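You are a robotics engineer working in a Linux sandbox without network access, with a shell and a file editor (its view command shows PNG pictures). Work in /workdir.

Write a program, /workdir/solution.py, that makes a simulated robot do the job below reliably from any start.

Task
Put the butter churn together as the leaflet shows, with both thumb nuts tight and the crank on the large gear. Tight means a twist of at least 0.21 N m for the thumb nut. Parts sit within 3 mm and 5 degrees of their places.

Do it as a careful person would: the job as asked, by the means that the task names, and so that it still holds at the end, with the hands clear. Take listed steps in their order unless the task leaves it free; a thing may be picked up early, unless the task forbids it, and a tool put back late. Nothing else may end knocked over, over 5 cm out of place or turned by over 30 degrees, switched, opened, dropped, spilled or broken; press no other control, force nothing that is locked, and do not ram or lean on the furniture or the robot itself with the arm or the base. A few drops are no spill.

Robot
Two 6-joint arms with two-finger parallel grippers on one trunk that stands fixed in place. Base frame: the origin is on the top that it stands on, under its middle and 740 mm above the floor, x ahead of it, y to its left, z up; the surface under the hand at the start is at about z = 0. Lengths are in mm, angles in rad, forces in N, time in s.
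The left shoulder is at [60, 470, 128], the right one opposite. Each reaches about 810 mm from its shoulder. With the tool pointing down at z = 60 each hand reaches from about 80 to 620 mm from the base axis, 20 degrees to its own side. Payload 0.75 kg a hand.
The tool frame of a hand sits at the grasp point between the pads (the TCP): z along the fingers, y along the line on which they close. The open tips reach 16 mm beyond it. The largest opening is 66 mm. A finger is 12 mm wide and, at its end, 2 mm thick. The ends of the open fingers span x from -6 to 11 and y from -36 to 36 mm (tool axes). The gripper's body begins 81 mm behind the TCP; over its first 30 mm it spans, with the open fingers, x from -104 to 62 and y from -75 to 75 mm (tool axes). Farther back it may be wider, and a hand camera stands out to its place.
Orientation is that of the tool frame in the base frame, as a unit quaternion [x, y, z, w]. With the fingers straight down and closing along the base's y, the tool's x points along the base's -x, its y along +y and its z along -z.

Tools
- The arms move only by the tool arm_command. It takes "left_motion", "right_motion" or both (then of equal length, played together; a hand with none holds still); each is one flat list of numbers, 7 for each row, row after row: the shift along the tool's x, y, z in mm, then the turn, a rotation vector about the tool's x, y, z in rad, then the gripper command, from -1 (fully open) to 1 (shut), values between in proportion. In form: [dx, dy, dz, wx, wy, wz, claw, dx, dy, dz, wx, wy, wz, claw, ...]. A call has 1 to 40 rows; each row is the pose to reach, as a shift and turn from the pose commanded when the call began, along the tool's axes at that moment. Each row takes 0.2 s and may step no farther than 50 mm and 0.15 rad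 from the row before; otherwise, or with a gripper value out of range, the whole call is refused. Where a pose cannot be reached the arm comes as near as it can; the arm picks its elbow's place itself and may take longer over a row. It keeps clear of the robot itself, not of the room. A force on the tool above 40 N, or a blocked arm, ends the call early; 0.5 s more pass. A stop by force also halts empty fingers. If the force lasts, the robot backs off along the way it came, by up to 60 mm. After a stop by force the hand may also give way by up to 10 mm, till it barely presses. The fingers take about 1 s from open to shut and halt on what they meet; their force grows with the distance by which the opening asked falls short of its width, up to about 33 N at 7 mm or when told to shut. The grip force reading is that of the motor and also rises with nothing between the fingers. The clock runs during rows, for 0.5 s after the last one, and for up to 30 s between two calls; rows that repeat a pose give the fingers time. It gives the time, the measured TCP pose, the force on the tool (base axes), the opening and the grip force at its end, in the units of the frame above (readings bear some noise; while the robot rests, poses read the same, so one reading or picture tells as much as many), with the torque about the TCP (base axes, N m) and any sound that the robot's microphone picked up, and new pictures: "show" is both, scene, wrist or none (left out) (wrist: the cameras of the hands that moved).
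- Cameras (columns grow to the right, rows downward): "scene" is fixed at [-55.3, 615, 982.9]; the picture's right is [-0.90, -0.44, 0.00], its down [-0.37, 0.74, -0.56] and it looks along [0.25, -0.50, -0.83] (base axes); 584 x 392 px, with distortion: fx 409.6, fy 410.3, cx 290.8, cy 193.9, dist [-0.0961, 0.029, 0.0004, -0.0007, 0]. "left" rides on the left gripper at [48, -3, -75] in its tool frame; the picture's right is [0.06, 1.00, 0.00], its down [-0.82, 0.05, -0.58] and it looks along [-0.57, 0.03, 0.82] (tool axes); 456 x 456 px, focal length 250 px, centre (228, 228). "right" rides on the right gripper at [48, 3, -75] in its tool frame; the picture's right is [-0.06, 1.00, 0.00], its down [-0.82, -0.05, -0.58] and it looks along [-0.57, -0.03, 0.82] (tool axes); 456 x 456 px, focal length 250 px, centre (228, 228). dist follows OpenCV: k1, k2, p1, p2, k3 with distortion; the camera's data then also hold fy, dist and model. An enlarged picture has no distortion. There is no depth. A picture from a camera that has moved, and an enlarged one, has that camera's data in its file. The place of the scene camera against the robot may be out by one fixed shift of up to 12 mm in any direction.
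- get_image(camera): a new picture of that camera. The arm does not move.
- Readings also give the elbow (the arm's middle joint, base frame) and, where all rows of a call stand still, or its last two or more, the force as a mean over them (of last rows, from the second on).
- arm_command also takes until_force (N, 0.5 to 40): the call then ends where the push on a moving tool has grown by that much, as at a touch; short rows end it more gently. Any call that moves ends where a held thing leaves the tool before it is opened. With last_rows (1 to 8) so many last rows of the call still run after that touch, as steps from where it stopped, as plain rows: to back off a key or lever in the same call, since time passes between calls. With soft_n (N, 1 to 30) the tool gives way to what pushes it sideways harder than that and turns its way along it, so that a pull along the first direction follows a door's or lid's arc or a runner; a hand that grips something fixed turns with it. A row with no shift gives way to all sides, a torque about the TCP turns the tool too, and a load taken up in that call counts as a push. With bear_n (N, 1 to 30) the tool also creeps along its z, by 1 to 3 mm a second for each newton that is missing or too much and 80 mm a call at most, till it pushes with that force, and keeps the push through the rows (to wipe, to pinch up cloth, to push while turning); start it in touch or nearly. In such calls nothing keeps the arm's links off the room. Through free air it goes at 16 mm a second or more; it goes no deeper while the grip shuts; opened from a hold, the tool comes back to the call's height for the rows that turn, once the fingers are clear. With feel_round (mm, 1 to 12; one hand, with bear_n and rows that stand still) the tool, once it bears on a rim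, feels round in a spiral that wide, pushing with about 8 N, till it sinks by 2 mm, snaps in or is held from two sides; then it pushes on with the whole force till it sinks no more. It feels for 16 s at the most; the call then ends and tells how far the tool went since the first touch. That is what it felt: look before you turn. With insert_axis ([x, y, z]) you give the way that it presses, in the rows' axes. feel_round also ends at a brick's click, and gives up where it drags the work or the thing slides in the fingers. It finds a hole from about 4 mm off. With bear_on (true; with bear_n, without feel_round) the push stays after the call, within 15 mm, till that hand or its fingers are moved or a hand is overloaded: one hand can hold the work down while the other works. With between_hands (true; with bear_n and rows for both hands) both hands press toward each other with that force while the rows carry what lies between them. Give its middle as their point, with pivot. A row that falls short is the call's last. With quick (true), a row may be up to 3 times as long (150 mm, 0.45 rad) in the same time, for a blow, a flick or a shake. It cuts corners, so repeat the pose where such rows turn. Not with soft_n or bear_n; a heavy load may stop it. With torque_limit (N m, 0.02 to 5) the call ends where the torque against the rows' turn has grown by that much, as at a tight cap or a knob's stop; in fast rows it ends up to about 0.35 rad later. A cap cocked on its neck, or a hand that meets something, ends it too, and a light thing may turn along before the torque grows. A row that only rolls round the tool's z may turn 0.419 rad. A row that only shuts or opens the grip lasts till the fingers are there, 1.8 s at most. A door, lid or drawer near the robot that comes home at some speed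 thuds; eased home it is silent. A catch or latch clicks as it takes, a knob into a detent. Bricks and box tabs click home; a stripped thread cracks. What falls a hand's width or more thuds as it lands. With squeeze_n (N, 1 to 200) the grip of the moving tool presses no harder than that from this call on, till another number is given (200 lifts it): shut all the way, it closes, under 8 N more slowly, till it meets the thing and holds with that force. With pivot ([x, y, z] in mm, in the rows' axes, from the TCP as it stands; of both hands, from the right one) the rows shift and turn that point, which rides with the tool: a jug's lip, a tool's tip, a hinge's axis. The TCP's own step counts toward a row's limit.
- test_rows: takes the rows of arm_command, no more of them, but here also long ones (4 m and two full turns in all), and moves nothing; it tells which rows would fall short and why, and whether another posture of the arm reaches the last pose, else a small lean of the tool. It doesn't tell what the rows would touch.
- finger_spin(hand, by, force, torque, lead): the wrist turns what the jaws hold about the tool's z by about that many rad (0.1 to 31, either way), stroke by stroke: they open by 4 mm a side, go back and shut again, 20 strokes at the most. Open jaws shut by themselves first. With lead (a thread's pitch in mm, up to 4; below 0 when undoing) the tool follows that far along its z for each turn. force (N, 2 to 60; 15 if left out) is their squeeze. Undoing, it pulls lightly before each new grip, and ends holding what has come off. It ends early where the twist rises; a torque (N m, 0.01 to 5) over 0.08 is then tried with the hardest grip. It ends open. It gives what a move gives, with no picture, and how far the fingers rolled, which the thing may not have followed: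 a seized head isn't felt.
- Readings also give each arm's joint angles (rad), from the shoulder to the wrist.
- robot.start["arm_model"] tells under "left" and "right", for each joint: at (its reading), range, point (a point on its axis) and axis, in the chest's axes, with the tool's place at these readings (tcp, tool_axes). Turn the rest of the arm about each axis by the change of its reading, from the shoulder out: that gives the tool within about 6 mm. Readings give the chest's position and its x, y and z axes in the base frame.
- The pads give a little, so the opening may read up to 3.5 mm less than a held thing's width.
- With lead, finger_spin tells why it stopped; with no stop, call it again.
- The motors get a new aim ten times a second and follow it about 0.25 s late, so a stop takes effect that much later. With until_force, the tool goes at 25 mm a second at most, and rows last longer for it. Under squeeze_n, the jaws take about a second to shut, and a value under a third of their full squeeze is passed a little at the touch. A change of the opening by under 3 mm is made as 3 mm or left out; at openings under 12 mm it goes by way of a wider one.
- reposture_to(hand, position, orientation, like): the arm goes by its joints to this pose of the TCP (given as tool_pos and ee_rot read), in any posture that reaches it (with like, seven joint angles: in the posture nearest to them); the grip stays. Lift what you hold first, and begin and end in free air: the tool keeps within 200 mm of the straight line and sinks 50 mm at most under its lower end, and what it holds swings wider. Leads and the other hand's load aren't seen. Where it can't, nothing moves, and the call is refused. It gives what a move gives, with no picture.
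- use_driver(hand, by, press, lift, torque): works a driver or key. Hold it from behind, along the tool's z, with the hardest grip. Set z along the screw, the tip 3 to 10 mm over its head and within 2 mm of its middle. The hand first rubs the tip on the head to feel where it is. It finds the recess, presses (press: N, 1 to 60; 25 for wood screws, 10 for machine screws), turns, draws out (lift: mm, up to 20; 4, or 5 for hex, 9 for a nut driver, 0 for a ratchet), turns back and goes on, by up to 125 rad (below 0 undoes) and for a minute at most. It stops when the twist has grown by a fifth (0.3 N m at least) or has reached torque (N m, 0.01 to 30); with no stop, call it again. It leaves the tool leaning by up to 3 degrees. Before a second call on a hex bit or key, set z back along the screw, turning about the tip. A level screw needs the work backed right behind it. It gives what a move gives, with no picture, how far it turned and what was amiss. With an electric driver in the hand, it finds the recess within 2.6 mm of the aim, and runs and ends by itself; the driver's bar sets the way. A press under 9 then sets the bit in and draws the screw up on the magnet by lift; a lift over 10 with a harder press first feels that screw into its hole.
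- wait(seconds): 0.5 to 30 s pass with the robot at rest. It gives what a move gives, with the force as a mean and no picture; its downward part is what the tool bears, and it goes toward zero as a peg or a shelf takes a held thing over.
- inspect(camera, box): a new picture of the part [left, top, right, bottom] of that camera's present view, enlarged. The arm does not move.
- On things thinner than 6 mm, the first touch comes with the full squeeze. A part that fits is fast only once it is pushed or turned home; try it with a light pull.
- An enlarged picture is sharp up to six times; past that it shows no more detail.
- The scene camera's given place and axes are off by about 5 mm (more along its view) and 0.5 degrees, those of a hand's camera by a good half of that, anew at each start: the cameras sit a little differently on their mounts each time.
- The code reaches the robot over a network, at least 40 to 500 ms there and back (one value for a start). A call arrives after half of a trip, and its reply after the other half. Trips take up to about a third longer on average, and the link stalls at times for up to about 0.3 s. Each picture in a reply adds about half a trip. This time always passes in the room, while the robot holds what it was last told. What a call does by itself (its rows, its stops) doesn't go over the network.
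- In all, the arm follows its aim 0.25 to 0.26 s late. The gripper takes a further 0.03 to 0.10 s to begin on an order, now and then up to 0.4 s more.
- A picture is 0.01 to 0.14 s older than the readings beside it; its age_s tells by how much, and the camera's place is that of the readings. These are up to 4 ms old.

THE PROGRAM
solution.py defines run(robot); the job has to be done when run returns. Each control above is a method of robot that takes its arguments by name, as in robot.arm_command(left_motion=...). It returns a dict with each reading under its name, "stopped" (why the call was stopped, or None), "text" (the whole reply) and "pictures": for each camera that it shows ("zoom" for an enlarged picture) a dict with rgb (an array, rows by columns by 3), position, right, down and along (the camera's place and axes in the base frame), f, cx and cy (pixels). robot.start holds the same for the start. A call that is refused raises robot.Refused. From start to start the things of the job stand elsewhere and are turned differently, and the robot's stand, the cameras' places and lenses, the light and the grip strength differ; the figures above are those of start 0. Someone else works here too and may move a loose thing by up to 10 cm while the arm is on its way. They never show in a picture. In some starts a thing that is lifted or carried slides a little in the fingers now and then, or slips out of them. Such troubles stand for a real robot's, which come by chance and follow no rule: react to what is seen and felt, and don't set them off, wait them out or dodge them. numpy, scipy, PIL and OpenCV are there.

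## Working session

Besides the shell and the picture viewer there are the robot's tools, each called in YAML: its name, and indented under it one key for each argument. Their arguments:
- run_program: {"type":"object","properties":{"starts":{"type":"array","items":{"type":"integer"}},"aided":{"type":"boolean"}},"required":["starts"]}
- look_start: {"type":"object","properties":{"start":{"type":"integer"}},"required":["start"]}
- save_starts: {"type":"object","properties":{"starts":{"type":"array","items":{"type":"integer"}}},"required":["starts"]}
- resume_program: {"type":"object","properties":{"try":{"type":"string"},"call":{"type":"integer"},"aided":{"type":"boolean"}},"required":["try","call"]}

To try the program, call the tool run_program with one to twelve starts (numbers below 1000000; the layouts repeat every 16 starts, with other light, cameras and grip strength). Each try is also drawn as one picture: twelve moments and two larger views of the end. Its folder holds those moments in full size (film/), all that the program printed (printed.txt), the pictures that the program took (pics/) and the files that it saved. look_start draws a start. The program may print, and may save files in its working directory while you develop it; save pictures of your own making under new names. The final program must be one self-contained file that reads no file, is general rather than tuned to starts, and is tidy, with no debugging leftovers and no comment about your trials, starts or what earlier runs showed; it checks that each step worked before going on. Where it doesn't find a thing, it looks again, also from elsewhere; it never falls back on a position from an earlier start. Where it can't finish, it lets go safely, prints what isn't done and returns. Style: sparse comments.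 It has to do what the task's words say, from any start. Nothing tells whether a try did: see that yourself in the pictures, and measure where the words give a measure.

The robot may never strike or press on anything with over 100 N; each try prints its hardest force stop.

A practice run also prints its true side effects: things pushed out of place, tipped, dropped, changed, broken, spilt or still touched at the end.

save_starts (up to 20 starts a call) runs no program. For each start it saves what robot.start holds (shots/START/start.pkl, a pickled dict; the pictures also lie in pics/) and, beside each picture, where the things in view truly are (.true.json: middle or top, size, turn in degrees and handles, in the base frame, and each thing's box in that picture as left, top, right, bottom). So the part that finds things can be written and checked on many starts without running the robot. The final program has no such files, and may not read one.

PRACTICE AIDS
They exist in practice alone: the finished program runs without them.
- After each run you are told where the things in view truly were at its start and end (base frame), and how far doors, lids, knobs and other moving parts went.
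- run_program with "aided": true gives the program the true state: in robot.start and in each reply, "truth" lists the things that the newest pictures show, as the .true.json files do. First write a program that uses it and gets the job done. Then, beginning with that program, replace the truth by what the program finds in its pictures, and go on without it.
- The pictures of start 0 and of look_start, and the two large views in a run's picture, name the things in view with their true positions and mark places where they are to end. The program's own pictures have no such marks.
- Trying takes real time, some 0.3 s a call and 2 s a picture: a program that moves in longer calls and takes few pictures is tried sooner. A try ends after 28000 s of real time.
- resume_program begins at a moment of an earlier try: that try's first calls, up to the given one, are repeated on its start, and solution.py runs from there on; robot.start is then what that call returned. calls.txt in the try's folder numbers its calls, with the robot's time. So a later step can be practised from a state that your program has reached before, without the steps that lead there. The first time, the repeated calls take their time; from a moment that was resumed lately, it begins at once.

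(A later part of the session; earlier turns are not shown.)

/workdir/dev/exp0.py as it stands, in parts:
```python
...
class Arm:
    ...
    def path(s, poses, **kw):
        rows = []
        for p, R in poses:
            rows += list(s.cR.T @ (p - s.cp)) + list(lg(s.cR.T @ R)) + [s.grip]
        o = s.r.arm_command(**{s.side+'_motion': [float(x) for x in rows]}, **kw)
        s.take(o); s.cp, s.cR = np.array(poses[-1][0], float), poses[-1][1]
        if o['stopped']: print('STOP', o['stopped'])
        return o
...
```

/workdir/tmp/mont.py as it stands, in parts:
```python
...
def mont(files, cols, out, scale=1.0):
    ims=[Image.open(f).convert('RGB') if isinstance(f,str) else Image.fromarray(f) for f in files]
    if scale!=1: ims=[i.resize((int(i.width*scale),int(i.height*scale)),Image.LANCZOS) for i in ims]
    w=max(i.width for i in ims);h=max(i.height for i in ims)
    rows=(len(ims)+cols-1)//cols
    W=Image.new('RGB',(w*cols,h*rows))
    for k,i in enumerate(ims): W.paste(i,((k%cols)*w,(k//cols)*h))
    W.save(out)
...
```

```bash
cd /workdir; cat src/b_belief.py; cat src/c_vision.py
```

```text
# ---------------------------------------------------------------- what is known, and how well

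class Belief:
    """One Kalman filter over the arms' errors, the camera mounts and the things' poses."""

    def __init__(self):
        self.cov = np.zeros((0, 0))
        self.members = []

    def add(self, member, size):
        n = len(self.cov)
        self.cov = np.pad(self.cov, (0, size))
        self.members.append(member)
        return slice(n, n + size)

    def reset(self, slot, sigma):
        self.cov[slot, :] = self.cov[:, slot] = 0
        self.cov[slot, slot] = np.diag(np.square(sigma))

    def loosen(self, slot, sigma):
        self.cov[slot, slot] += np.diag(np.square(sigma))

    def relative(self, eye, frame):
        """The pose of frame seen from eye, and how that changes with the state."""
        T = frame.world()
        return inv(eye.world()) @ T, adjoint(inv(T)) @ (frame.jacobian() - eye.jacobian())

    def update(self, eye, frame, seen, information):
        total = np.zeros(len(self.cov))
        for _ in range(5):
            T, J = self.relative(eye, frame)
            gain = self.cov @ J.T @ np.linalg.solve(np.eye(6) + information @ J @ self.cov @ J.T, information)
            change = gain @ (step_of(inv(T) @ seen) + J @ total) - total
            total += change
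            for member in self.members:
                member.shift(change[member.slot])
            if abs(change).max() < 0.01:
                break
        cov = self.cov - gain @ J @ self.cov
        self.cov = (cov + cov.T) / 2


class Frame:
    """A pose that rides on a parent frame, or stands in the base frame."""

    def __init__(self, belief, parent=None, local=np.eye(4), sigma=np.zeros(6)):
        self.belief, self.slot = belief, belief.add(self, 6)
        self.put(parent, local, sigma)

    def put(self, parent, local, sigma):
        self.parent, self.local = parent, local.copy()
        self.belief.reset(self.slot, sigma)

    def loosen(self, sigma):
        self.belief.loosen(self.slot, sigma)

    def shift(self, change):
        self.local = self.local @ step(change)

    def world(self):
        return self.parent.world() @ self.local if self.parent else self.local

    def jacobian(self):
        J = self.parent.jacobian() if self.parent else np.zeros((6, len(self.belief.cov)))
        J[:, self.slot] += adjoint(self.world())
        return J


class Thing(Frame):
    def __init__(self, belief, kind):
        super().__init__(belief)
        self.kind, self.shape = kind, SHAPES[kind]
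        self.known = self.fitted = False

    def points(self):
        return apply(self.world(), self.shape.points)


class Linkage:
    """An arm's kinematics. Joints are mirrored on the left, so that both arms read alike."""

    def __init__(self, start, side):
        model = start["arm_model"][side]
        self.signs = np.array([-1, 1, 1, -1, 1, -1]) if side == "left" else np.ones(6)
        shoulder, elbow, wrist = (np.array(model["point"][i], float) for i in (1, 3, 5))
        self.shoulder = shoulder + np.round(start["chest position"])
        self.upper, self.fore = norm(elbow - shoulder), norm(wrist - elbow)
        self.hand = norm(model["tcp"] - wrist)
        upper, fore = elbow - shoulder, wrist - elbow
        self.crook = model["at"][3] - np.arctan2(np.cross(upper, fore) @ model["axis"][3], upper @ fore)
        self.limits = np.sort(self.joints(np.array(model["range"]).T).T, axis=1)

    def joints(self, readings):
        return np.asarray(readings, float)[..., [0, 1, 3, 4, 5, 6]] * self.signs

    def chain(self, q):
        """The tool's pose, and a point on each joint's axis with its direction."""
        waist = rot_z(q[0])
        fore = waist @ rot_y(q[1] + q[2])
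        roll = fore @ rot_z(q[3])
        R = roll @ rot_y(q[4]) @ rot_z(q[5])
        elbow = self.shoulder + self.upper * (waist @ rot_y(q[1] + self.crook))[:, 2]
        wrist = elbow + self.fore * fore[:, 2]
        points = np.array([self.shoulder, self.shoulder, elbow, wrist, wrist, wrist])
        axes = np.array([waist[:, 2], waist[:, 1], waist[:, 1], fore[:, 2], roll[:, 1], R[:, 2]])
        return pose(wrist + self.hand * R[:, 2], R), points, axes

    def forward(self, q):
        return self.chain(q)[0]

    def stretch(self, T):
        """How much farther the wrist could go from the shoulder."""
        return self.upper + self.fore - norm(T[:3, 3] - self.hand * T[:3, 2] - self.shoulder)

    def inverse(self, T):
        w = T[:3, 3] - self.hand * T[:3, 2] - self.shoulder
        bend = np.arccos(np.clip((w @ w - self.upper ** 2 - self.fore ** 2) / (2 * self.upper * self.fore), -1, 1))
        pitch = (np.arctan2(np.hypot(w[0], w[1]), w[2])
                 - np.arctan2(self.fore * np.sin(bend), self.upper + self.fore * np.cos(bend)))
        waist = np.arctan2(w[1], w[0])
        M = (rot_z(waist) @ rot_y(pitch + bend)).T @ T[:3, :3]
        return np.array([waist, pitch - self.crook, bend + self.crook, np.arctan2(M[1, 2], M[0, 2]),
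                         np.arccos(np.clip(M[2, 2], -1, 1)), np.arctan2(M[2, 1], -M[2, 0])])


class Tool:
    """The true tool frame: the readings, corrected by joint offsets, sag, a shift and passing slack."""

    SLACK = np.r_[[0.45] * 3, [0.1 * DEG] * 3]
    JITTER = np.r_[[0.08] * 3, [0.04 * DEG] * 3]

    def __init__(self, belief, linkage):
        self.belief, self.linkage, self.slot = belief, linkage, belief.add(self, 18)
        self.errors = np.zeros(18)
        self.q = self.read = None
        belief.reset(self.slot, np.r_[np.array([1.5, 1.5, 2, 2.5, 2.5, 2.5, 0.3, 0.3, 0.3]) * DEG, 4, 4, 4, self.SLACK])

    def follow(self, q, read):
        if self.q is not None:
            slack, cov = slice(self.slot.stop - 6, self.slot.stop), self.belief.cov
            keep = np.exp(-norm(q - self.q) / 0.6)
            self.errors[12:] *= keep
            cov[slack, :] *= keep
            cov[:, slack] *= keep
            self.belief.loosen(slack, np.hypot(self.SLACK * np.sqrt(1 - keep ** 2), self.JITTER))
        self.q, self.read = q, read

    def shift(self, change):
        self.errors += change

    def offsets(self, q):
        """The matrix that takes the first nine errors to joint offsets at q."""
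        _, points, axes = self.linkage.chain(q)
        lever = np.cross(points[5] + 100 * axes[5] - points, (0, 0, -1 / 400))
        return np.c_[np.eye(6), np.diag((lever * axes).sum(1))[:, [1, 2, 4]]]

    def true_joints(self):
        return self.q + self.offsets(self.q) @ self.errors[:9]

    def world(self):
        bent = self.linkage.forward(self.true_joints()) @ inv(self.linkage.forward(self.q))
        return pose(self.errors[9:12]) @ bent @ self.read @ step(self.errors[12:])

    def jacobian(self):
        _, points, axes = self.linkage.chain(self.true_joints())
        twists = np.vstack([np.cross(points + self.errors[9:12], axes).T, axes.T])
        J = np.zeros((6, len(self.belief.cov)))
        J[:, self.slot] = np.c_[twists @ self.offsets(self.q), np.eye(6)[:, :3], adjoint(self.world())]
        return J

    def joints_for(self, T):
        """The joint readings at which the tool truly stands at T."""
        q = self.linkage.inverse(pose(-self.errors[9:12]) @ T)
        return q - self.offsets(q) @ self.errors[:9]


# ---------------------------------------------------------------- pictures

class View:
    """One picture from a hand's camera."""

    def __init__(self, picture):
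        self.rgb = np.asarray(picture["rgb"])
        self.f, self.centre = picture["f"], np.array([picture["cx"], picture["cy"]]) - 0.5
        self.size = np.array(self.rgb.shape[1::-1])
        self.smooth = cv2.GaussianBlur(self.rgb.astype(np.float32), (0, 0), 0.8)
        self.slopes = {}

    def pixels(self, points):
        return self.centre + self.f * points[..., :2] / points[..., 2:3].clip(1)

    def inside(self, uv, border=3):
        return ((uv > border) & (uv < self.size - 1 - border)).all(-1)

    def project(self, T, edges):
        """Pixels, edge normals and pixels per mm along the edge."""
        points = apply(T, edges[:, :3])
        uv = self.pixels(points)
        along = (self.pixels(points + 0.1 * edges[:, 3:] @ T[:3, :3].T) - uv) * 10
        length = norm(along, axis=1) + 1e-9
        return uv, np.c_[-along[:, 1], along[:, 0]] / length[:, None], length * (points[:, 2] > 20)

    def support(self, uv, normals, blur, contrast):
        """From 0 to 1: how well the picture shows an edge across each normal."""
        if blur not in self.slopes:
            soft = cv2.GaussianBlur(self.rgb.astype(np.float32), (0, 0), blur)
            gx, gy = (cv2.Sobel(soft, -1, *d) * blur / 8 for d in ((1, 0), (0, 1)))
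            self.slopes[blur] = np.dstack([(gx * gx).sum(2), 2 * (gx * gy).sum(2), (gy * gy).sum(2)])
        at = np.rint(uv.clip(0, self.size - 1)).astype(int)
        xx, xy, yy = np.moveaxis(self.slopes[blur][at[..., 1], at[..., 0]], -1, 0)
        c, s = normals[..., 0], normals[..., 1]
        across = (xx * c * c + xy * c * s + yy * s * s).clip(0)
        sharp = (np.sqrt(across) - 1.5 * np.sqrt((xx + yy - across).clip(0))).clip(0)
        return sharp / (sharp + contrast) * self.inside(uv, 1)

    def nearest_edges(self, uv, normals, reach, contrast):
        """The offset along each normal to the likeliest edge, and its weight."""
        k = np.arange(-reach - 1, reach + 1.1, 0.5)
        profile = 0
        for aside in (-1, 0, 1):
            grid = (uv + aside * normals[:, ::-1] * (1, -1))[:, None] + k[:, None] * normals[:, None]
            grid = grid.astype(np.float32)
            profile = profile + cv2.remap(self.smooth, grid[..., 0], grid[..., 1], cv2.INTER_CUBIC,
                                          borderMode=cv2.BORDER_REPLICATE) / 3
        slope = norm(profile[:, 2:] - profile[:, :-2], axis=2)
        before, here, after, k = slope[:, :-2], slope[:, 1:-1], slope[:, 2:], k[2:-2]
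        merit = ((here > before) & (here >= after) & (here > 0.55 * contrast)) * np.sqrt(here)
        merit = merit * np.exp(-0.5 * (k / (0.6 * reach)) ** 2)
        at = np.arange(len(uv)), merit.argmax(1)
        a, b, c = before[at], here[at], after[at]
        offset = k[at[1]] + 0.25 * (a - c) / np.minimum(a - 2 * b + c, -1e-6)
        return offset.clip(-reach, reach), (merit[at] > 0) * np.minimum(b / (1.6 * contrast), 1)

    def colours(self, white):
        """Masks of the parts' colours, with the light's own colour taken out."""
        hue, saturation, value = cv2.split(cv2.cvtColor(self.smooth / np.float32(white), cv2.COLOR_RGB2HSV))
        hue = wrap(hue, 360)
        return {
            "red": (abs(hue) < 11) & (saturation > 0.52) & (value > 0.2),
            "brown": (hue > 6) & (hue < 31) & (saturation > 0.17) & (saturation < 0.7) & (value > 0.2) & (value < 1),
            "wood": (hue > 22) & (hue < 42) & (saturation > 0.3) & (saturation < 0.74) & (value > 0.5),
            "yellow": (hue > 34) & (hue < 60) & (saturation > 0.66) & (value > 0.25),
            "tray": ((abs(hue) > 150) & (saturation > 0.2)) | ((saturation < 0.16) & (value > 0.3) & (value < 0.78)),
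        }


class Match:
    """A shape fitted to the edges in one picture. Poses are in the camera's frame."""

    rng = np.random.default_rng(0)

    def __init__(self, view, shape, T, cov, screens):
        self.view, self.shape, self.screens = view, shape, screens
        self.T = self.guess = T
        self.cov = cov + np.diag(spread(0.05, 0.05, 0.02, 0.02) ** 2)
        self.information = np.zeros((6, 6))
        self.quality = self.merit = 0.0
        self.choose_edges()

    def unhidden(self, points):
        free = ~blocked(points, inv(self.T)[:3, 3], self.shape.solids, -0.15)
        for T, solids, margin in self.screens:
            if free.any():
                free[free] = ~blocked(apply(inv(T) @ self.T, points[free]), inv(T)[:3, 3], solids, margin)
        return free

    def choose_edges(self):
        edges = self.shape.contours(inv(self.T)[:3, 3])
        uv, _, length = self.view.project(self.T, edges)
        length = length * self.view.inside(uv)
        spacing = max(2.5, length.sum() / 700)
        edges = edges[np.arange(len(edges)) * 0.618034 % 1 < length / spacing]
        self.edges = edges[self.unhidden(edges[:, :3])]

    def rates(self, normals):
        """How far each edge moves along its normal, in pixels, with a twist of the shape."""
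        p = apply(self.T, self.edges[:, :3])
        g = np.c_[normals, -(normals * p[:, :2]).sum(1) / p[:, 2]] * self.view.f / p[:, 2:] @ self.T[:3, :3]
        return np.c_[g, np.cross(self.edges[:, :3], g)]

    def doubt(self):
        J = self.rates(self.view.project(self.T, self.edges)[1])
        return np.sqrt(np.percentile(((J @ self.cov) * J).sum(1), 85))

    def search(self, tries=1200):
        """Try random poses within the doubt, from coarse to fine."""
        doubt, root = self.doubt(), np.linalg.cholesky(self.cov)
        edges = self.edges[::max(1, len(self.edges) // 110)]
        best, scale = np.zeros(6), 1.3
        while scale * doubt > 0.7:
            blur = 2 ** np.clip(round(np.log2(scale * doubt / 5)), 0, 3)
            draws = best + scale * self.rng.standard_normal((tries, 6)) * (np.arange(tries) > 0)[:, None]
            twists = draws @ root.T
            R = self.guess[:3, :3] @ Rotation.from_rotvec(twists[:, 3:]).as_matrix()
            points = edges[:, :3] @ R.transpose(0, 2, 1) + apply(self.guess, twists[:, :3])[:, None]
            uv = self.view.pixels(points)
            along = self.view.pixels(points + edges[:, 3:] @ R.transpose(0, 2, 1)) - uv
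            normals = along[..., ::-1] * (-1, 1) / (norm(along, axis=2, keepdims=True) + 1e-9)
            score = self.view.support(uv, normals, 1.1 * blur, self.shape.contrast).mean(1)
            k = (score - 0.002 * (draws ** 2).sum(1)).argmax()
            best, scale, tries = draws[k], scale * 0.42, max(tries // 2, 150)
            self.T, self.merit = self.guess @ step(twists[k]), score[k]

    def refine(self):
        grain = max(1.0, 0.3 * self.view.f / norm(self.T[:3, 3]))
        for i, reach in enumerate(np.array([4, 3, 2.5, 2, 2]) * grain):
            if i in (0, 2):
                self.choose_edges()
            if len(self.edges) < 12:
                return
            uv, normals, _ = self.view.project(self.T, self.edges)
            offset, strength = self.view.nearest_edges(uv, normals, reach, self.shape.contrast)
            J, moved = self.rates(normals), np.zeros(6)
            for _ in range(3):
                weight = strength / (1 + ((offset - J @ moved) / (0.35 * reach)) ** 2) ** 2 / (0.8 * grain) ** 2
                H = J.T @ (weight[:, None] * J)
                so_far = step_of(inv(self.guess) @ self.T)
                pull = J.T @ (weight * offset)
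                moved = np.linalg.solve(np.eye(6) + self.cov @ H, self.cov @ pull - so_far)
            self.T = self.T @ step(moved)
        hit = (strength > 0) & (abs(offset - J @ moved) < 0.9 * grain)
        self.quality = hit.mean()
        self.merit = self.view.support(uv, normals, 1.1, self.shape.contrast).mean()
        # The edges of one shape err together, which bounds what one picture can tell.
        slant = 0.12 / self.shape.radius + 0.03 * DEG
        self.information = np.linalg.solve(np.eye(6) + H * np.square([0.1] * 3 + [slant] * 3), H)
        free = np.linalg.solve(H + np.diag(spread(2, 2, 4, 4) ** -2), pull - H @ moved)
        self.seen = self.T @ step(free)

    def run(self, tries=1200):
        if len(self.edges) >= 12:
            self.search(tries)
            self.refine()
        return self

    def coloured(self, masks):
        """The share of the shape's spots in view that have its colour."""
        spots = self.shape.spots
        uv = self.view.pixels(apply(self.T, spots))
        shown = self.view.inside(uv) & self.unhidden(spots)
        at = np.rint(uv[shown]).astype(int)
        return masks[self.shape.colour][at[:, 1], at[:, 0]].mean() if shown.sum() > 2 else 0.0
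```

View /workdir/start0/pics/000_scene.png

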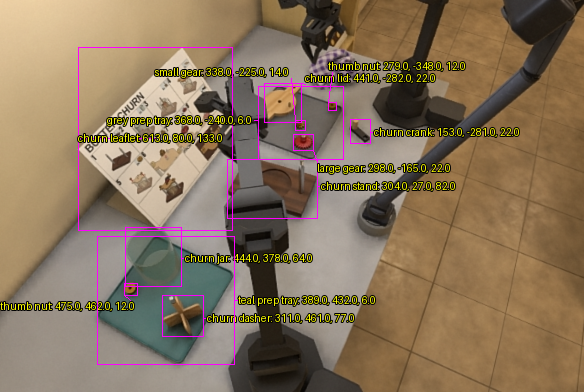

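```bash
cd /workdir; cat dev/log.py dev/exp0.py tmp/mont.py; sed -n 1,200p dev/off.py | head -150; ls runs/003_start2 runs/004_start2 shots/0 shots/0/pics; cat shots/0/pics/*scene.true.json | head -80
```

```text
import pickle, time as _time
class Logged:
    def __init__(s, robot):
        s.r = robot; s.start = robot.start; s.Refused = robot.Refused; s.log = [('start', {}, robot.start, None)]; s.tag = None
    def __getattr__(s, name):
        f = getattr(s.r, name)
        def g(**kw):
            out = f(**kw)
            s.log.append((name, kw, out, s.tag))
            return out
        return g
    def save(s):
        pickle.dump(s.log, open('log.pkl', 'wb'))
import numpy as np
from scipy.spatial.transform import Rotation as Rot
np.set_printoptions(precision=2, suppress=True, linewidth=150)
def rv(v): return Rot.from_rotvec(v).as_matrix()
def lg(R): return Rot.from_matrix(R).as_rotvec()
DOWN = np.diag([-1., 1, -1])
def ori(yaw, tilt=0.0):
    return rv([0,0,np.radians(yaw)]) @ rv([0,-np.radians(tilt),0]) @ DOWN
class Arm:
    def __init__(s, robot, side):
        s.r, s.side = robot, side
        s.take(robot.start); s.cp, s.cR = s.p.copy(), s.R.copy(); s.grip = -1
    def take(s, o):
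        s.o = o
        s.p = np.array(o[s.side+'_tool_pos'], float); s.R = Rot.from_quat(o[s.side+'_ee_rot']).as_matrix()
        s.q = np.array(o[s.side+'_joint angles']); s.f = np.array(o[s.side+'_force']); s.w = o[s.side+'_grip_width']
    def path(s, poses, **kw):
        rows = []
        for p, R in poses:
            rows += list(s.cR.T @ (p - s.cp)) + list(lg(s.cR.T @ R)) + [s.grip]
        o = s.r.arm_command(**{s.side+'_motion': [float(x) for x in rows]}, **kw)
        s.take(o); s.cp, s.cR = np.array(poses[-1][0], float), poses[-1][1]
        if o['stopped']: print('STOP', o['stopped'])
        return o
    def go(s, p, R=None, step=35, **kw):
        p = np.array(p, float); R = s.cR if R is None else R
        w = lg(R @ s.cR.T)
        n = int(max(1, np.ceil(np.linalg.norm(p - s.cp)/step), np.ceil(np.linalg.norm(w)/0.13)))
        return s.path([(s.cp + (p-s.cp)*k/n, rv(w*k/n) @ s.cR) for k in range(1, n+1)] + [(p, R)], **kw)
    def rep(s, t=''):
        print(t, s.side, 'cmd', s.cp, 'err', s.p - s.cp, 'rot', np.degrees(lg(s.R @ s.cR.T)), 'f', s.f, 'q', s.q)
def zoom_at(robot, cam, pic, P, half):
    d = np.array(P) - pic['position']; z = d @ pic['along']
    u = pic['cx'] + pic['f']*(d @ pic['right'])/z; v = pic['cy'] + pic['f']*(d @ pic['down'])/z
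    h = max(38, half*pic['f']/z)
    u = np.clip(u, h, 456-h); v = np.clip(v, h, 456-h)
    return robot.inspect(camera=cam, box=[int(u-h), int(v-h), int(u+h), int(v+h)])
import sys
from PIL import Image
def mont(files, cols, out, scale=1.0):
    ims=[Image.open(f).convert('RGB') if isinstance(f,str) else Image.fromarray(f) for f in files]
    if scale!=1: ims=[i.resize((int(i.width*scale),int(i.height*scale)),Image.LANCZOS) for i in ims]
    w=max(i.width for i in ims);h=max(i.height for i in ims)
    rows=(len(ims)+cols-1)//cols
    W=Image.new('RGB',(w*cols,h*rows))
    for k,i in enumerate(ims): W.paste(i,((k%cols)*w,(k//cols)*h))
    W.save(out)
if __name__=='__main__':
    mont(sys.argv[3:],int(sys.argv[1]),'/workdir/tmp/m.png',float(sys.argv[2]))
"""offline bundle fit of dimensions and camera poses"""
import numpy as np, cv2, pickle
from scipy.spatial.transform import Rotation as Rot
np.set_printoptions(precision=2, suppress=True, linewidth=170)
def rv(v): return Rot.from_rotvec(v).as_matrix()
def lg(R): return Rot.from_matrix(R).as_rotvec()
def pose(p, R=np.eye(3)):
    T=np.eye(4); T[:3,:3]=R; T[:3,3]=p; return T
def flat(x,y,z,yaw): return pose([x,y,z], rv([0,0,yaw]))
def inv(T): return pose(-T[:3,:3].T@T[:3,3], T[:3,:3].T)
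def app(T,P): return P@T[:3,:3].T+T[:3,3]
def tw(x): return pose(x[:3], rv(x[3:6]))
def seg(a,b,n):
    a=np.array(a,float);b=np.array(b,float); t=((np.arange(n)+.5)/n)[:,None]
    return np.hstack([a+t*(b-a), np.tile((b-a)/np.linalg.norm(b-a),(n,1))])
def ring(x,y,z,r,n,a0=0,a1=2*np.pi):
    a=a0+(a1-a0)*(np.arange(n)+.5)/n; c,s=np.cos(a),np.sin(a)
    return np.c_[x+r*c,y+r*s,z+0*a,-s,c,0*a]
def loop(pts,z,n):
    return np.vstack([seg([*pts[i-1],z],[*pts[i],z],n) for i in range(len(pts))])
def rect(x,y,hx,hy): return [(x-hx,y-hy),(x+hx,y-hy),(x+hx,y+hy),(x-hx,y+hy)]
def ngon(x,y,r,n,ph=0): return [(x+r*np.cos(ph+2*np.pi*k/n),y+r*np.sin(ph+2*np.pi*k/n)) for k in range(n)]
def ups(pts,z0,z1,n): return np.vstack([seg([*p,z0],[*p,z1],n) for p in pts])
def sil(x,y,r,z0,z1,eye,n):
    d=np.hypot(eye[0]-x,eye[1]-y); a=np.arctan2(eye[1]-y,eye[0]-x); b=np.arccos(min(1,r/max(d,1e-6)))
    return ups([(x+r*np.cos(a+s*b),y+r*np.sin(a+s*b)) for s in (1,-1)],z0,z1,n)
def prism(pts,z0,z1):
    p=np.array(pts,float); e=np.roll(p,-1,0)-p; n=np.c_[e[:,1],-e[:,0]]; n/=np.linalg.norm(n,axis=1)[:,None]
    return np.vstack([np.c_[n,0*n[:,0],(n*p).sum(1)],[0,0,1,z1],[0,0,-1,-z0]])
def cyl(x,y,r,z0,z1): return prism(ngon(x,y,r,16),z0,z1)
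def hidden(P,eye,solids,eps=0.15):
    h=np.zeros(len(P),bool)
    for S in solids:
        d0=P@S[:,:3].T-S[:,3]+eps; d1=S[:,:3]@eye-S[:,3]+eps; k=d1-d0
        t=-d0/np.where(abs(k)<1e-9,1e-9,k)
        h|=np.maximum(np.where(k<0,t,0).max(1),0)<np.minimum(np.where(k>=0,t,1).min(1),1)
    return h
D=dict(s_h=20,s_rr=53.5,s_rd=8,s_px=85,s_pr=7,s_ph=138,s_sr=4,s_hx=110,s_hy=68,s_top=164,
 l_t=14,l_ew=20,l_hx=85,l_hr=5.2,l_cr=6,l_py=40,l_pr=3.5,l_pz=35,l_r=56,l_L=102,
 t_h=125,t_z=8,
 g_t=11,g_hr=9.5,g_sq=4.5,g_top=19,g_ph=0,G_t=11,G_hr=9,G_hz=22,G_sq=5,G_top=36,G_ph=0,
 c_t=12,c_hx=-25.5,c_sq=5.8,c_kx=27,c_kr=9,c_x1=36.5,c_x0=-36.5,c_w=11,n_r=14,n_h=15,n_hr=4,n_b=3,n_ph=0,
 d_pw=43.5,d_pt=2.5,d_ph=60,d_sr=5.5,d_sz=125,d_sq=3.75,d_top=145,j_ri=49,j_r=52,j_h=120,j_b=4)
def model(name,eye,D):
    d=type('d',(),D); E=[];S=[]
    if name=='stand':
        R=rect(0,0,d.s_hx,d.s_hy)
        E=[loop(R,d.s_h,24),loop(R,0,12),ups(R,0,d.s_h,3),ring(0,0,d.s_h,d.s_rr,40)]
        S=[prism(R,0,d.s_h)]
        for x in (-d.s_px,d.s_px):
            E+=[sil(x,0,d.s_pr,d.s_h+10,d.s_ph,eye,14),sil(x,0,d.s_sr,d.s_ph+2,d.s_top-3,eye,5),ring(x,0,d.s_ph,d.s_pr,12)]
            S+=[cyl(x,0,d.s_pr,0,d.s_ph),cyl(x,0,d.s_sr,0,d.s_top)]
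    if name=='tray':
        h=d.t_h
        for a,b in (((-h+20,-h),(h-20,-h)),((h,-h+20),(h,h-20)),((h-20,h),(-h+20,h)),((-h,h-20),(-h,-h+20))):
            E.append(seg([*a,d.t_z],[*b,d.t_z],24))
    if name=='lid':
        a=np.arcsin(d.l_ew/d.l_r); x0=d.l_r*np.cos(a)
        for z,n in ((d.l_t,2),(0,1)):
          for s in (1,-1):
            E+=[ring(0,0,z,d.l_r,14*n,(s<0)*np.pi+a,(s<0)*np.pi+np.pi-a),seg([s*d.l_L,-d.l_ew,z],[s*d.l_L,d.l_ew,z],4*n)]
            E+=[seg([s*x0,t*d.l_ew,z],[s*d.l_L,t*d.l_ew,z],5*n) for t in (1,-1)]
        E+=[ring(s*d.l_hx,0,d.l_t,d.l_hr,12) for s in (1,-1)]+[ring(0,0,d.l_t,d.l_cr,12),sil(0,d.l_py,d.l_pr,d.l_t+1,d.l_pz-2,eye,6),ups(rect(0,0,d.l_L,d.l_ew),0,d.l_t,3)]
        S=[cyl(0,0,d.l_r,0,d.l_t),prism(rect(0,0,d.l_L,d.l_ew),0,d.l_t),cyl(0,d.l_py,d.l_pr,0,d.l_pz)]
    if name=='small':
        E=[loop(rect(0,0,d.g_sq,d.g_sq),d.g_top,6),ring(0,0,d.g_top-.3,d.g_hr,24),sil(0,0,d.g_hr,d.g_t+1,d.g_top-1,eye,4),ring(0,0,d.g_t,d.g_hr,20)]
        S=[cyl(0,0,d.g_hr,0,d.g_top-.3)]
    if name=='large':
        R=rect(0,0,d.G_sq,d.G_sq)
        E=[loop(R,d.G_top,5),ups(R,d.G_hz,d.G_top-1,5),loop(R,d.G_hz,4),ring(0,0,d.G_hz,d.G_hr,20),ring(0,0,d.G_t,d.G_hr,20),sil(0,0,d.G_hr,d.G_t,d.G_hz,eye,4)]
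        S=[prism(R,0,d.G_top),cyl(0,0,d.G_hr,0,d.G_hz),cyl(0,0,24,0,d.G_t)]
    if name=='crank':
        R=rect((d.c_x0+d.c_x1)/2,0,(d.c_x1-d.c_x0)/2,d.c_w)
        E=[loop(R,d.c_t,10),loop(R,0,6),ups(R,0,d.c_t,3),loop(rect(d.c_hx,0,d.c_sq,d.c_sq),d.c_t,5),sil(d.c_kx,0,d.c_kr,d.c_t+2,40,eye,8),ring(d.c_kx,0,42.5,d.c_kr-.6,16)]
        S=[prism(R,0,d.c_t),cyl(d.c_kx,0,d.c_kr,0,42.5)]
    if name=='nut':
        R=ngon(0,0,d.n_r,12,np.radians(d.n_ph))
        E=[loop(R,d.n_h,3),loop(R,d.n_b,2),ring(0,0,d.n_h,d.n_hr,12),sil(0,0,d.n_r-.2,d.n_b,d.n_h,eye,4)]
        S=[prism(R,d.n_b,d.n_h)]
    if name=='dasher':
        R=rect(0,0,d.d_sq,d.d_sq)
        E=[loop(R,d.d_top,4),ups(R,d.d_sz,d.d_top-1,6),sil(0,0,d.d_sr,d.d_ph+5,d.d_sz-2,eye,14),ring(0,0,d.d_sz,d.d_sr,12)]
        for s in (1,-1):
            for t in (1,-1):
                E+=[seg([s*8,t*d.d_pt,d.d_ph],[s*(d.d_pw-6),t*d.d_pt,d.d_ph],6),seg([t*d.d_pt,s*8,d.d_ph],[t*d.d_pt,s*(d.d_pw-6),d.d_ph],6)]
        E+=[ups(rect(0,0,d.d_pw,d.d_pt),8,d.d_ph-6,6),ups(rect(0,0,d.d_pt,d.d_pw),8,d.d_ph-6,6)]
        S=[prism(R,0,d.d_top),cyl(0,0,d.d_sr,0,d.d_sz),prism(rect(0,0,d.d_pw,d.d_pt),0,d.d_ph),prism(rect(0,0,d.d_pt,d.d_pw),0,d.d_ph)]
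    if name=='jar':
        E=[ring(0,0,d.j_h,d.j_r,48),ring(0,0,d.j_h,d.j_ri,48),ring(0,0,d.j_b,d.j_ri,40),sil(0,0,d.j_r,5,d.j_h,eye,14)]
    return np.vstack(E),S
NAMES={'churn stand':'stand','churn jar':'jar','churn dasher':'dasher','churn lid':'lid','small gear':'small','large gear':'large','churn crank':'crank','thumb nut':'nut','grey prep tray':'tray','teal prep tray':'tray'}
class View:
    def __init__(s,pic,o=None,side=None):
        s.rgb=pic['rgb']; s.f,s.cx,s.cy=pic['f'],pic['cx'],pic['cy']
        R=np.c_[pic['right'],pic['down'],pic['along']]; u,_,v=np.linalg.svd(R); s.T0=pose(pic['position'],u@v); s.T=s.T0.copy()
        s.img=cv2.GaussianBlur(s.rgb.astype(np.float32),(0,0),0.7); s.o=o; s.side=side
        s.mask=None
    def px(s,Pc): return np.c_[s.cx+s.f*Pc[:,0]/Pc[:,2],s.cy+s.f*Pc[:,1]/Pc[:,2]]
    def proj(s,T,E):
        P=app(T,E[:,:3]); uv=s.px(P); t=s.px(P+0.1*E[:,3:6]@T[:3,:3].T)-uv; t/=np.linalg.norm(t,axis=1)[:,None]+1e-12
        return uv,np.c_[-t[:,1],t[:,0]],P[:,2]
    def grad(s,uv,n,R,step=.5):
        k=np.arange(-R-step,R+step*1.1,step); t=np.c_[n[:,1],-n[:,0]]; prof=0
        for a in (-1,0,1):
            g=((uv+a*t-OFF)[:,None,:]+k[None,:,None]*n[:,None,:]).astype(np.float32)
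            prof=prof+cv2.remap(s.img,g[...,0],g[...,1],cv2.INTER_CUBIC,borderMode=cv2.BORDER_REPLICATE)/3
        return k[1:-1],np.linalg.norm(prof[:,2:]-prof[:,:-2],axis=2)/(2*step)
    def find(s,uv,n,R):
        k,g=s.grad(uv,n,R)
        pk=(g[:,1:-1]>g[:,:-2])&(g[:,1:-1]>=g[:,2:])&(g[:,1:-1]>3)
        sc=pk*np.sqrt(g[:,1:-1])*np.exp(-.5*(k[1:-1]/(.6*R))**2); j=sc.argmax(1)+1; i=np.arange(len(j))
        a,b,c=g[i,j-1],g[i,j],g[i,j+1]
        return k[j]+.25*(a-c)/np.minimum(a-2*b+c,-1e-6),np.where(sc.max(1)>0,b,0)
OFF=0.5
def visible(v,things,i):
    name,T=things[i]; eye=v.T[:3,3]
    E,S=model(name,app(inv(T),eye),D); uv,n,z=v.proj(inv(v.T)@T,E); h,w=v.rgb.shape[:2]
    ok=(z>20)&(uv[:,0]>4)&(uv[:,0]<w-4)&(uv[:,1]>4)&(uv[:,1]<h-4)
    if v.mask is not None:
        q=np.clip(np.nan_to_num(uv),0,[w-1,h-1]).astype(int); ok&=~v.mask[q[:,1],q[:,0]]
    if ok.any():
      for j,(nm,Tj) in enumerate(things):
        if nm=='tray': continue
        ej=app(inv(Tj),eye); Sj=model(nm,ej,D)[1] if nm!='jar' else ([cyl(0,0,53,0,120)] if j!=i else [])
        ok[ok]&=~hidden(app(inv(Tj)@T,E[ok,:3]),ej,Sj)
    return E,ok,uv,n
def draw(v,things,scale=1):
    im=cv2.resize(v.rgb,None,fx=scale,fy=scale,interpolation=cv2.INTER_CUBIC)
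    for i in range(len(things)):
        E,ok,uv,n=visible(v,things,i)
        for p in uv[ok]: cv2.circle(im,(int(p[0]*scale*16-8),int(p[1]*scale*16-8)),14,(0,255,0),-1,cv2.LINE_AA,4)
    return im
def truth_things(tr):
    return [(NAMES[t['name']],flat(t['centre'][0],t['centre'][1],t['foot_top_z'][0],np.radians(t['yaw']))) for t in tr if t['name'] in NAMES]
def coarse(v,things,rng=18,rolls=(-4,-2,0,2,4)):
    g=cv2.GaussianBlur(v.rgb.astype(np.float32),(0,0),1.3); gx=cv2.Sobel(g,-1,1,0)/8; gy=cv2.Sobel(g,-1,0,1)/8
    P=[];
    for i,(nm,T) in enumerate(things):
        E,ok,uv,n=visible(v,things,i); E=E[ok]
        if nm in('stand','tray','lid') or v.f>400: P.append(np.c_[app(T,E[:,:3]),E[:,3:]@T[:3,:3].T])
    P=np.vstack(P); best=(-1,None); h,w=g.shape[:2]
    if len(P)<20: return
    dist=np.median(np.linalg.norm(P[:,:3]-v.T[:3,3],axis=1))
    for it,(rg,st) in enumerate(((rng,2),(4,1))):
      T0=v.T.copy()
      for r in (rolls if it==0 else (-1,0,1)):
       for dz in (-.02,0,.02):
        T=T0@tw([0,0,dz*dist,0,0,np.radians(r)]); uv,n,z=v.proj(inv(T),P)
        a=np.arange(-rg,rg+1,st); dx,dy=[x.ravel() for x in np.meshgrid(a,a)]
        x=np.clip(uv[None,:,0]+dx[:,None],0,w-1).astype(int); y=np.clip(uv[None,:,1]+dy[:,None],0,h-1).astype(int)
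runs/003_start2:
calls.txt
film
film.png
log.pkl
pics
printed.txt
solution.py

runs/004_start2:
calls.txt
film
film.png
log.pkl
pics
printed.txt
solution.py

shots/0:
pics
start.pkl

shots/0/pics:
000_left.json
000_left.png
000_left.true.json
000_right.json
000_right.png
000_right.true.json
000_scene.json
000_scene.png
000_scene.true.json
{"time_s": 0.0, "things": [{"name": "churn stand", "centre": [304.0, 27.0, 82.0], "size": [220.0, 136.0, 164.0], "yaw": 6.0, "tilt": 0, "foot_top_z": [0.0, 164.0], "box": [227, 159, 317, 218]}, {"name": "churn jar", "centre": [444.0, 378.0, 64.0], "size": [104.0, 104.0, 120.0], "yaw": -89.0, "tilt": 0, "foot_top_z": [4.0, 124.0], "box": [125, 227, 181, 286]}, {"name": "churn dasher", "centre": [311.0, 461.0, 77.0], "size": [87.0, 87.0, 145.0], "yaw": 52.0, "tilt": 0, "foot_top_z": [4.0, 149.0], "box": [162, 295, 203, 336]}, {"name": "churn lid", "centre": [441.0, -282.0, 22.0], "size": [204.0, 112.0, 35.0], "yaw": 81.0, "tilt": 1, "foot_top_z": [3.0, 41.0], "box": [264, 83, 301, 122]}, {"name": "small gear", "centre": [338.0, -225.0, 14.0], "size": [29.0, 30.0, 19.0], "yaw": -90.0, "tilt": 0, "foot_top_z": [4.0, 23.0], "box": [295, 120, 305, 130]}, {"name": "large gear", "centre": [298.0, -165.0, 22.0], "size": [59.0, 60.0, 36.0], "yaw": -90.0, "tilt": 0, "foot_top_z": [4.0, 40.0], "box": [293, 134, 313, 150]}, {"name": "churn crank", "centre": [153.0, -281.0, 22.0], "size": [73.0, 22.0, 44.0], "yaw": -26.0, "tilt": 0, "foot_top_z": [0.0, 44.0], "box": [350, 119, 370, 143]}, {"name": "thumb nut", "centre": [475.0, 462.0, 12.0], "size": [28.0, 28.0, 15.0], "yaw": -84.0, "tilt": 0, "foot_top_z": [4.0, 19.0], "box": [124, 283, 137, 295]}, {"name": "thumb nut", "centre": [279.0, -348.0, 12.0], "size": [28.0, 28.0, 15.0], "yaw": -24.0, "tilt":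 0, "foot_top_z": [4.0, 19.0], "box": [328, 102, 336, 110]}, {"name": "churn leaflet", "centre": [613.0, 80.0, 133.0], "size": [420.0, 193.0, 265.0], "yaw": -90.0, "tilt": 0, "foot_top_z": [0.0, 265.0], "box": [78, 47, 232, 230]}, {"name": "grey prep tray", "centre": [368.0, -240.0, 6.0], "size": [250.0, 250.0, 11.0], "yaw": -90.0, "tilt": 0, "foot_top_z": [0.0, 11.0], "box": [258, 86, 343, 159]}, {"name": "teal prep tray", "centre": [389.0, 432.0, 6.0], "size": [250.0, 250.0, 11.0], "yaw": -89.0, "tilt": 0, "foot_top_z": [0.0, 11.0], "box": [97, 236, 234, 364]}]}
```

```bash
cd /workdir; cat > tmp/v1.py <<'E'
import pickle,sys
sys.path.insert(0,'tmp')
from mont import mont
L=pickle.load(open('runs/003_start2/log.pkl','rb'))
ims=[]
for n,kw,o,tag in L:
    for c,p in o.get('pictures',{}).items():
        if c!='scene': ims.append((c,p['rgb']))
print(len(ims))
mont([i for c,i in ims][::3][:12],4,'tmp/m.png',0.8)
L=pickle.load(open('runs/004_start2/log.pkl','rb'))
ims=[]
for n,kw,o,tag in L:
    for c,p in o.get('pictures',{}).items():
        if c!='scene': ims.append((c,p['rgb']))
print(len(ims))
mont([i for c,i in ims][2::2][:12],4,'tmp/m2.png',0.8)
E
python3 tmp/v1.py
```

```text
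36
62
```

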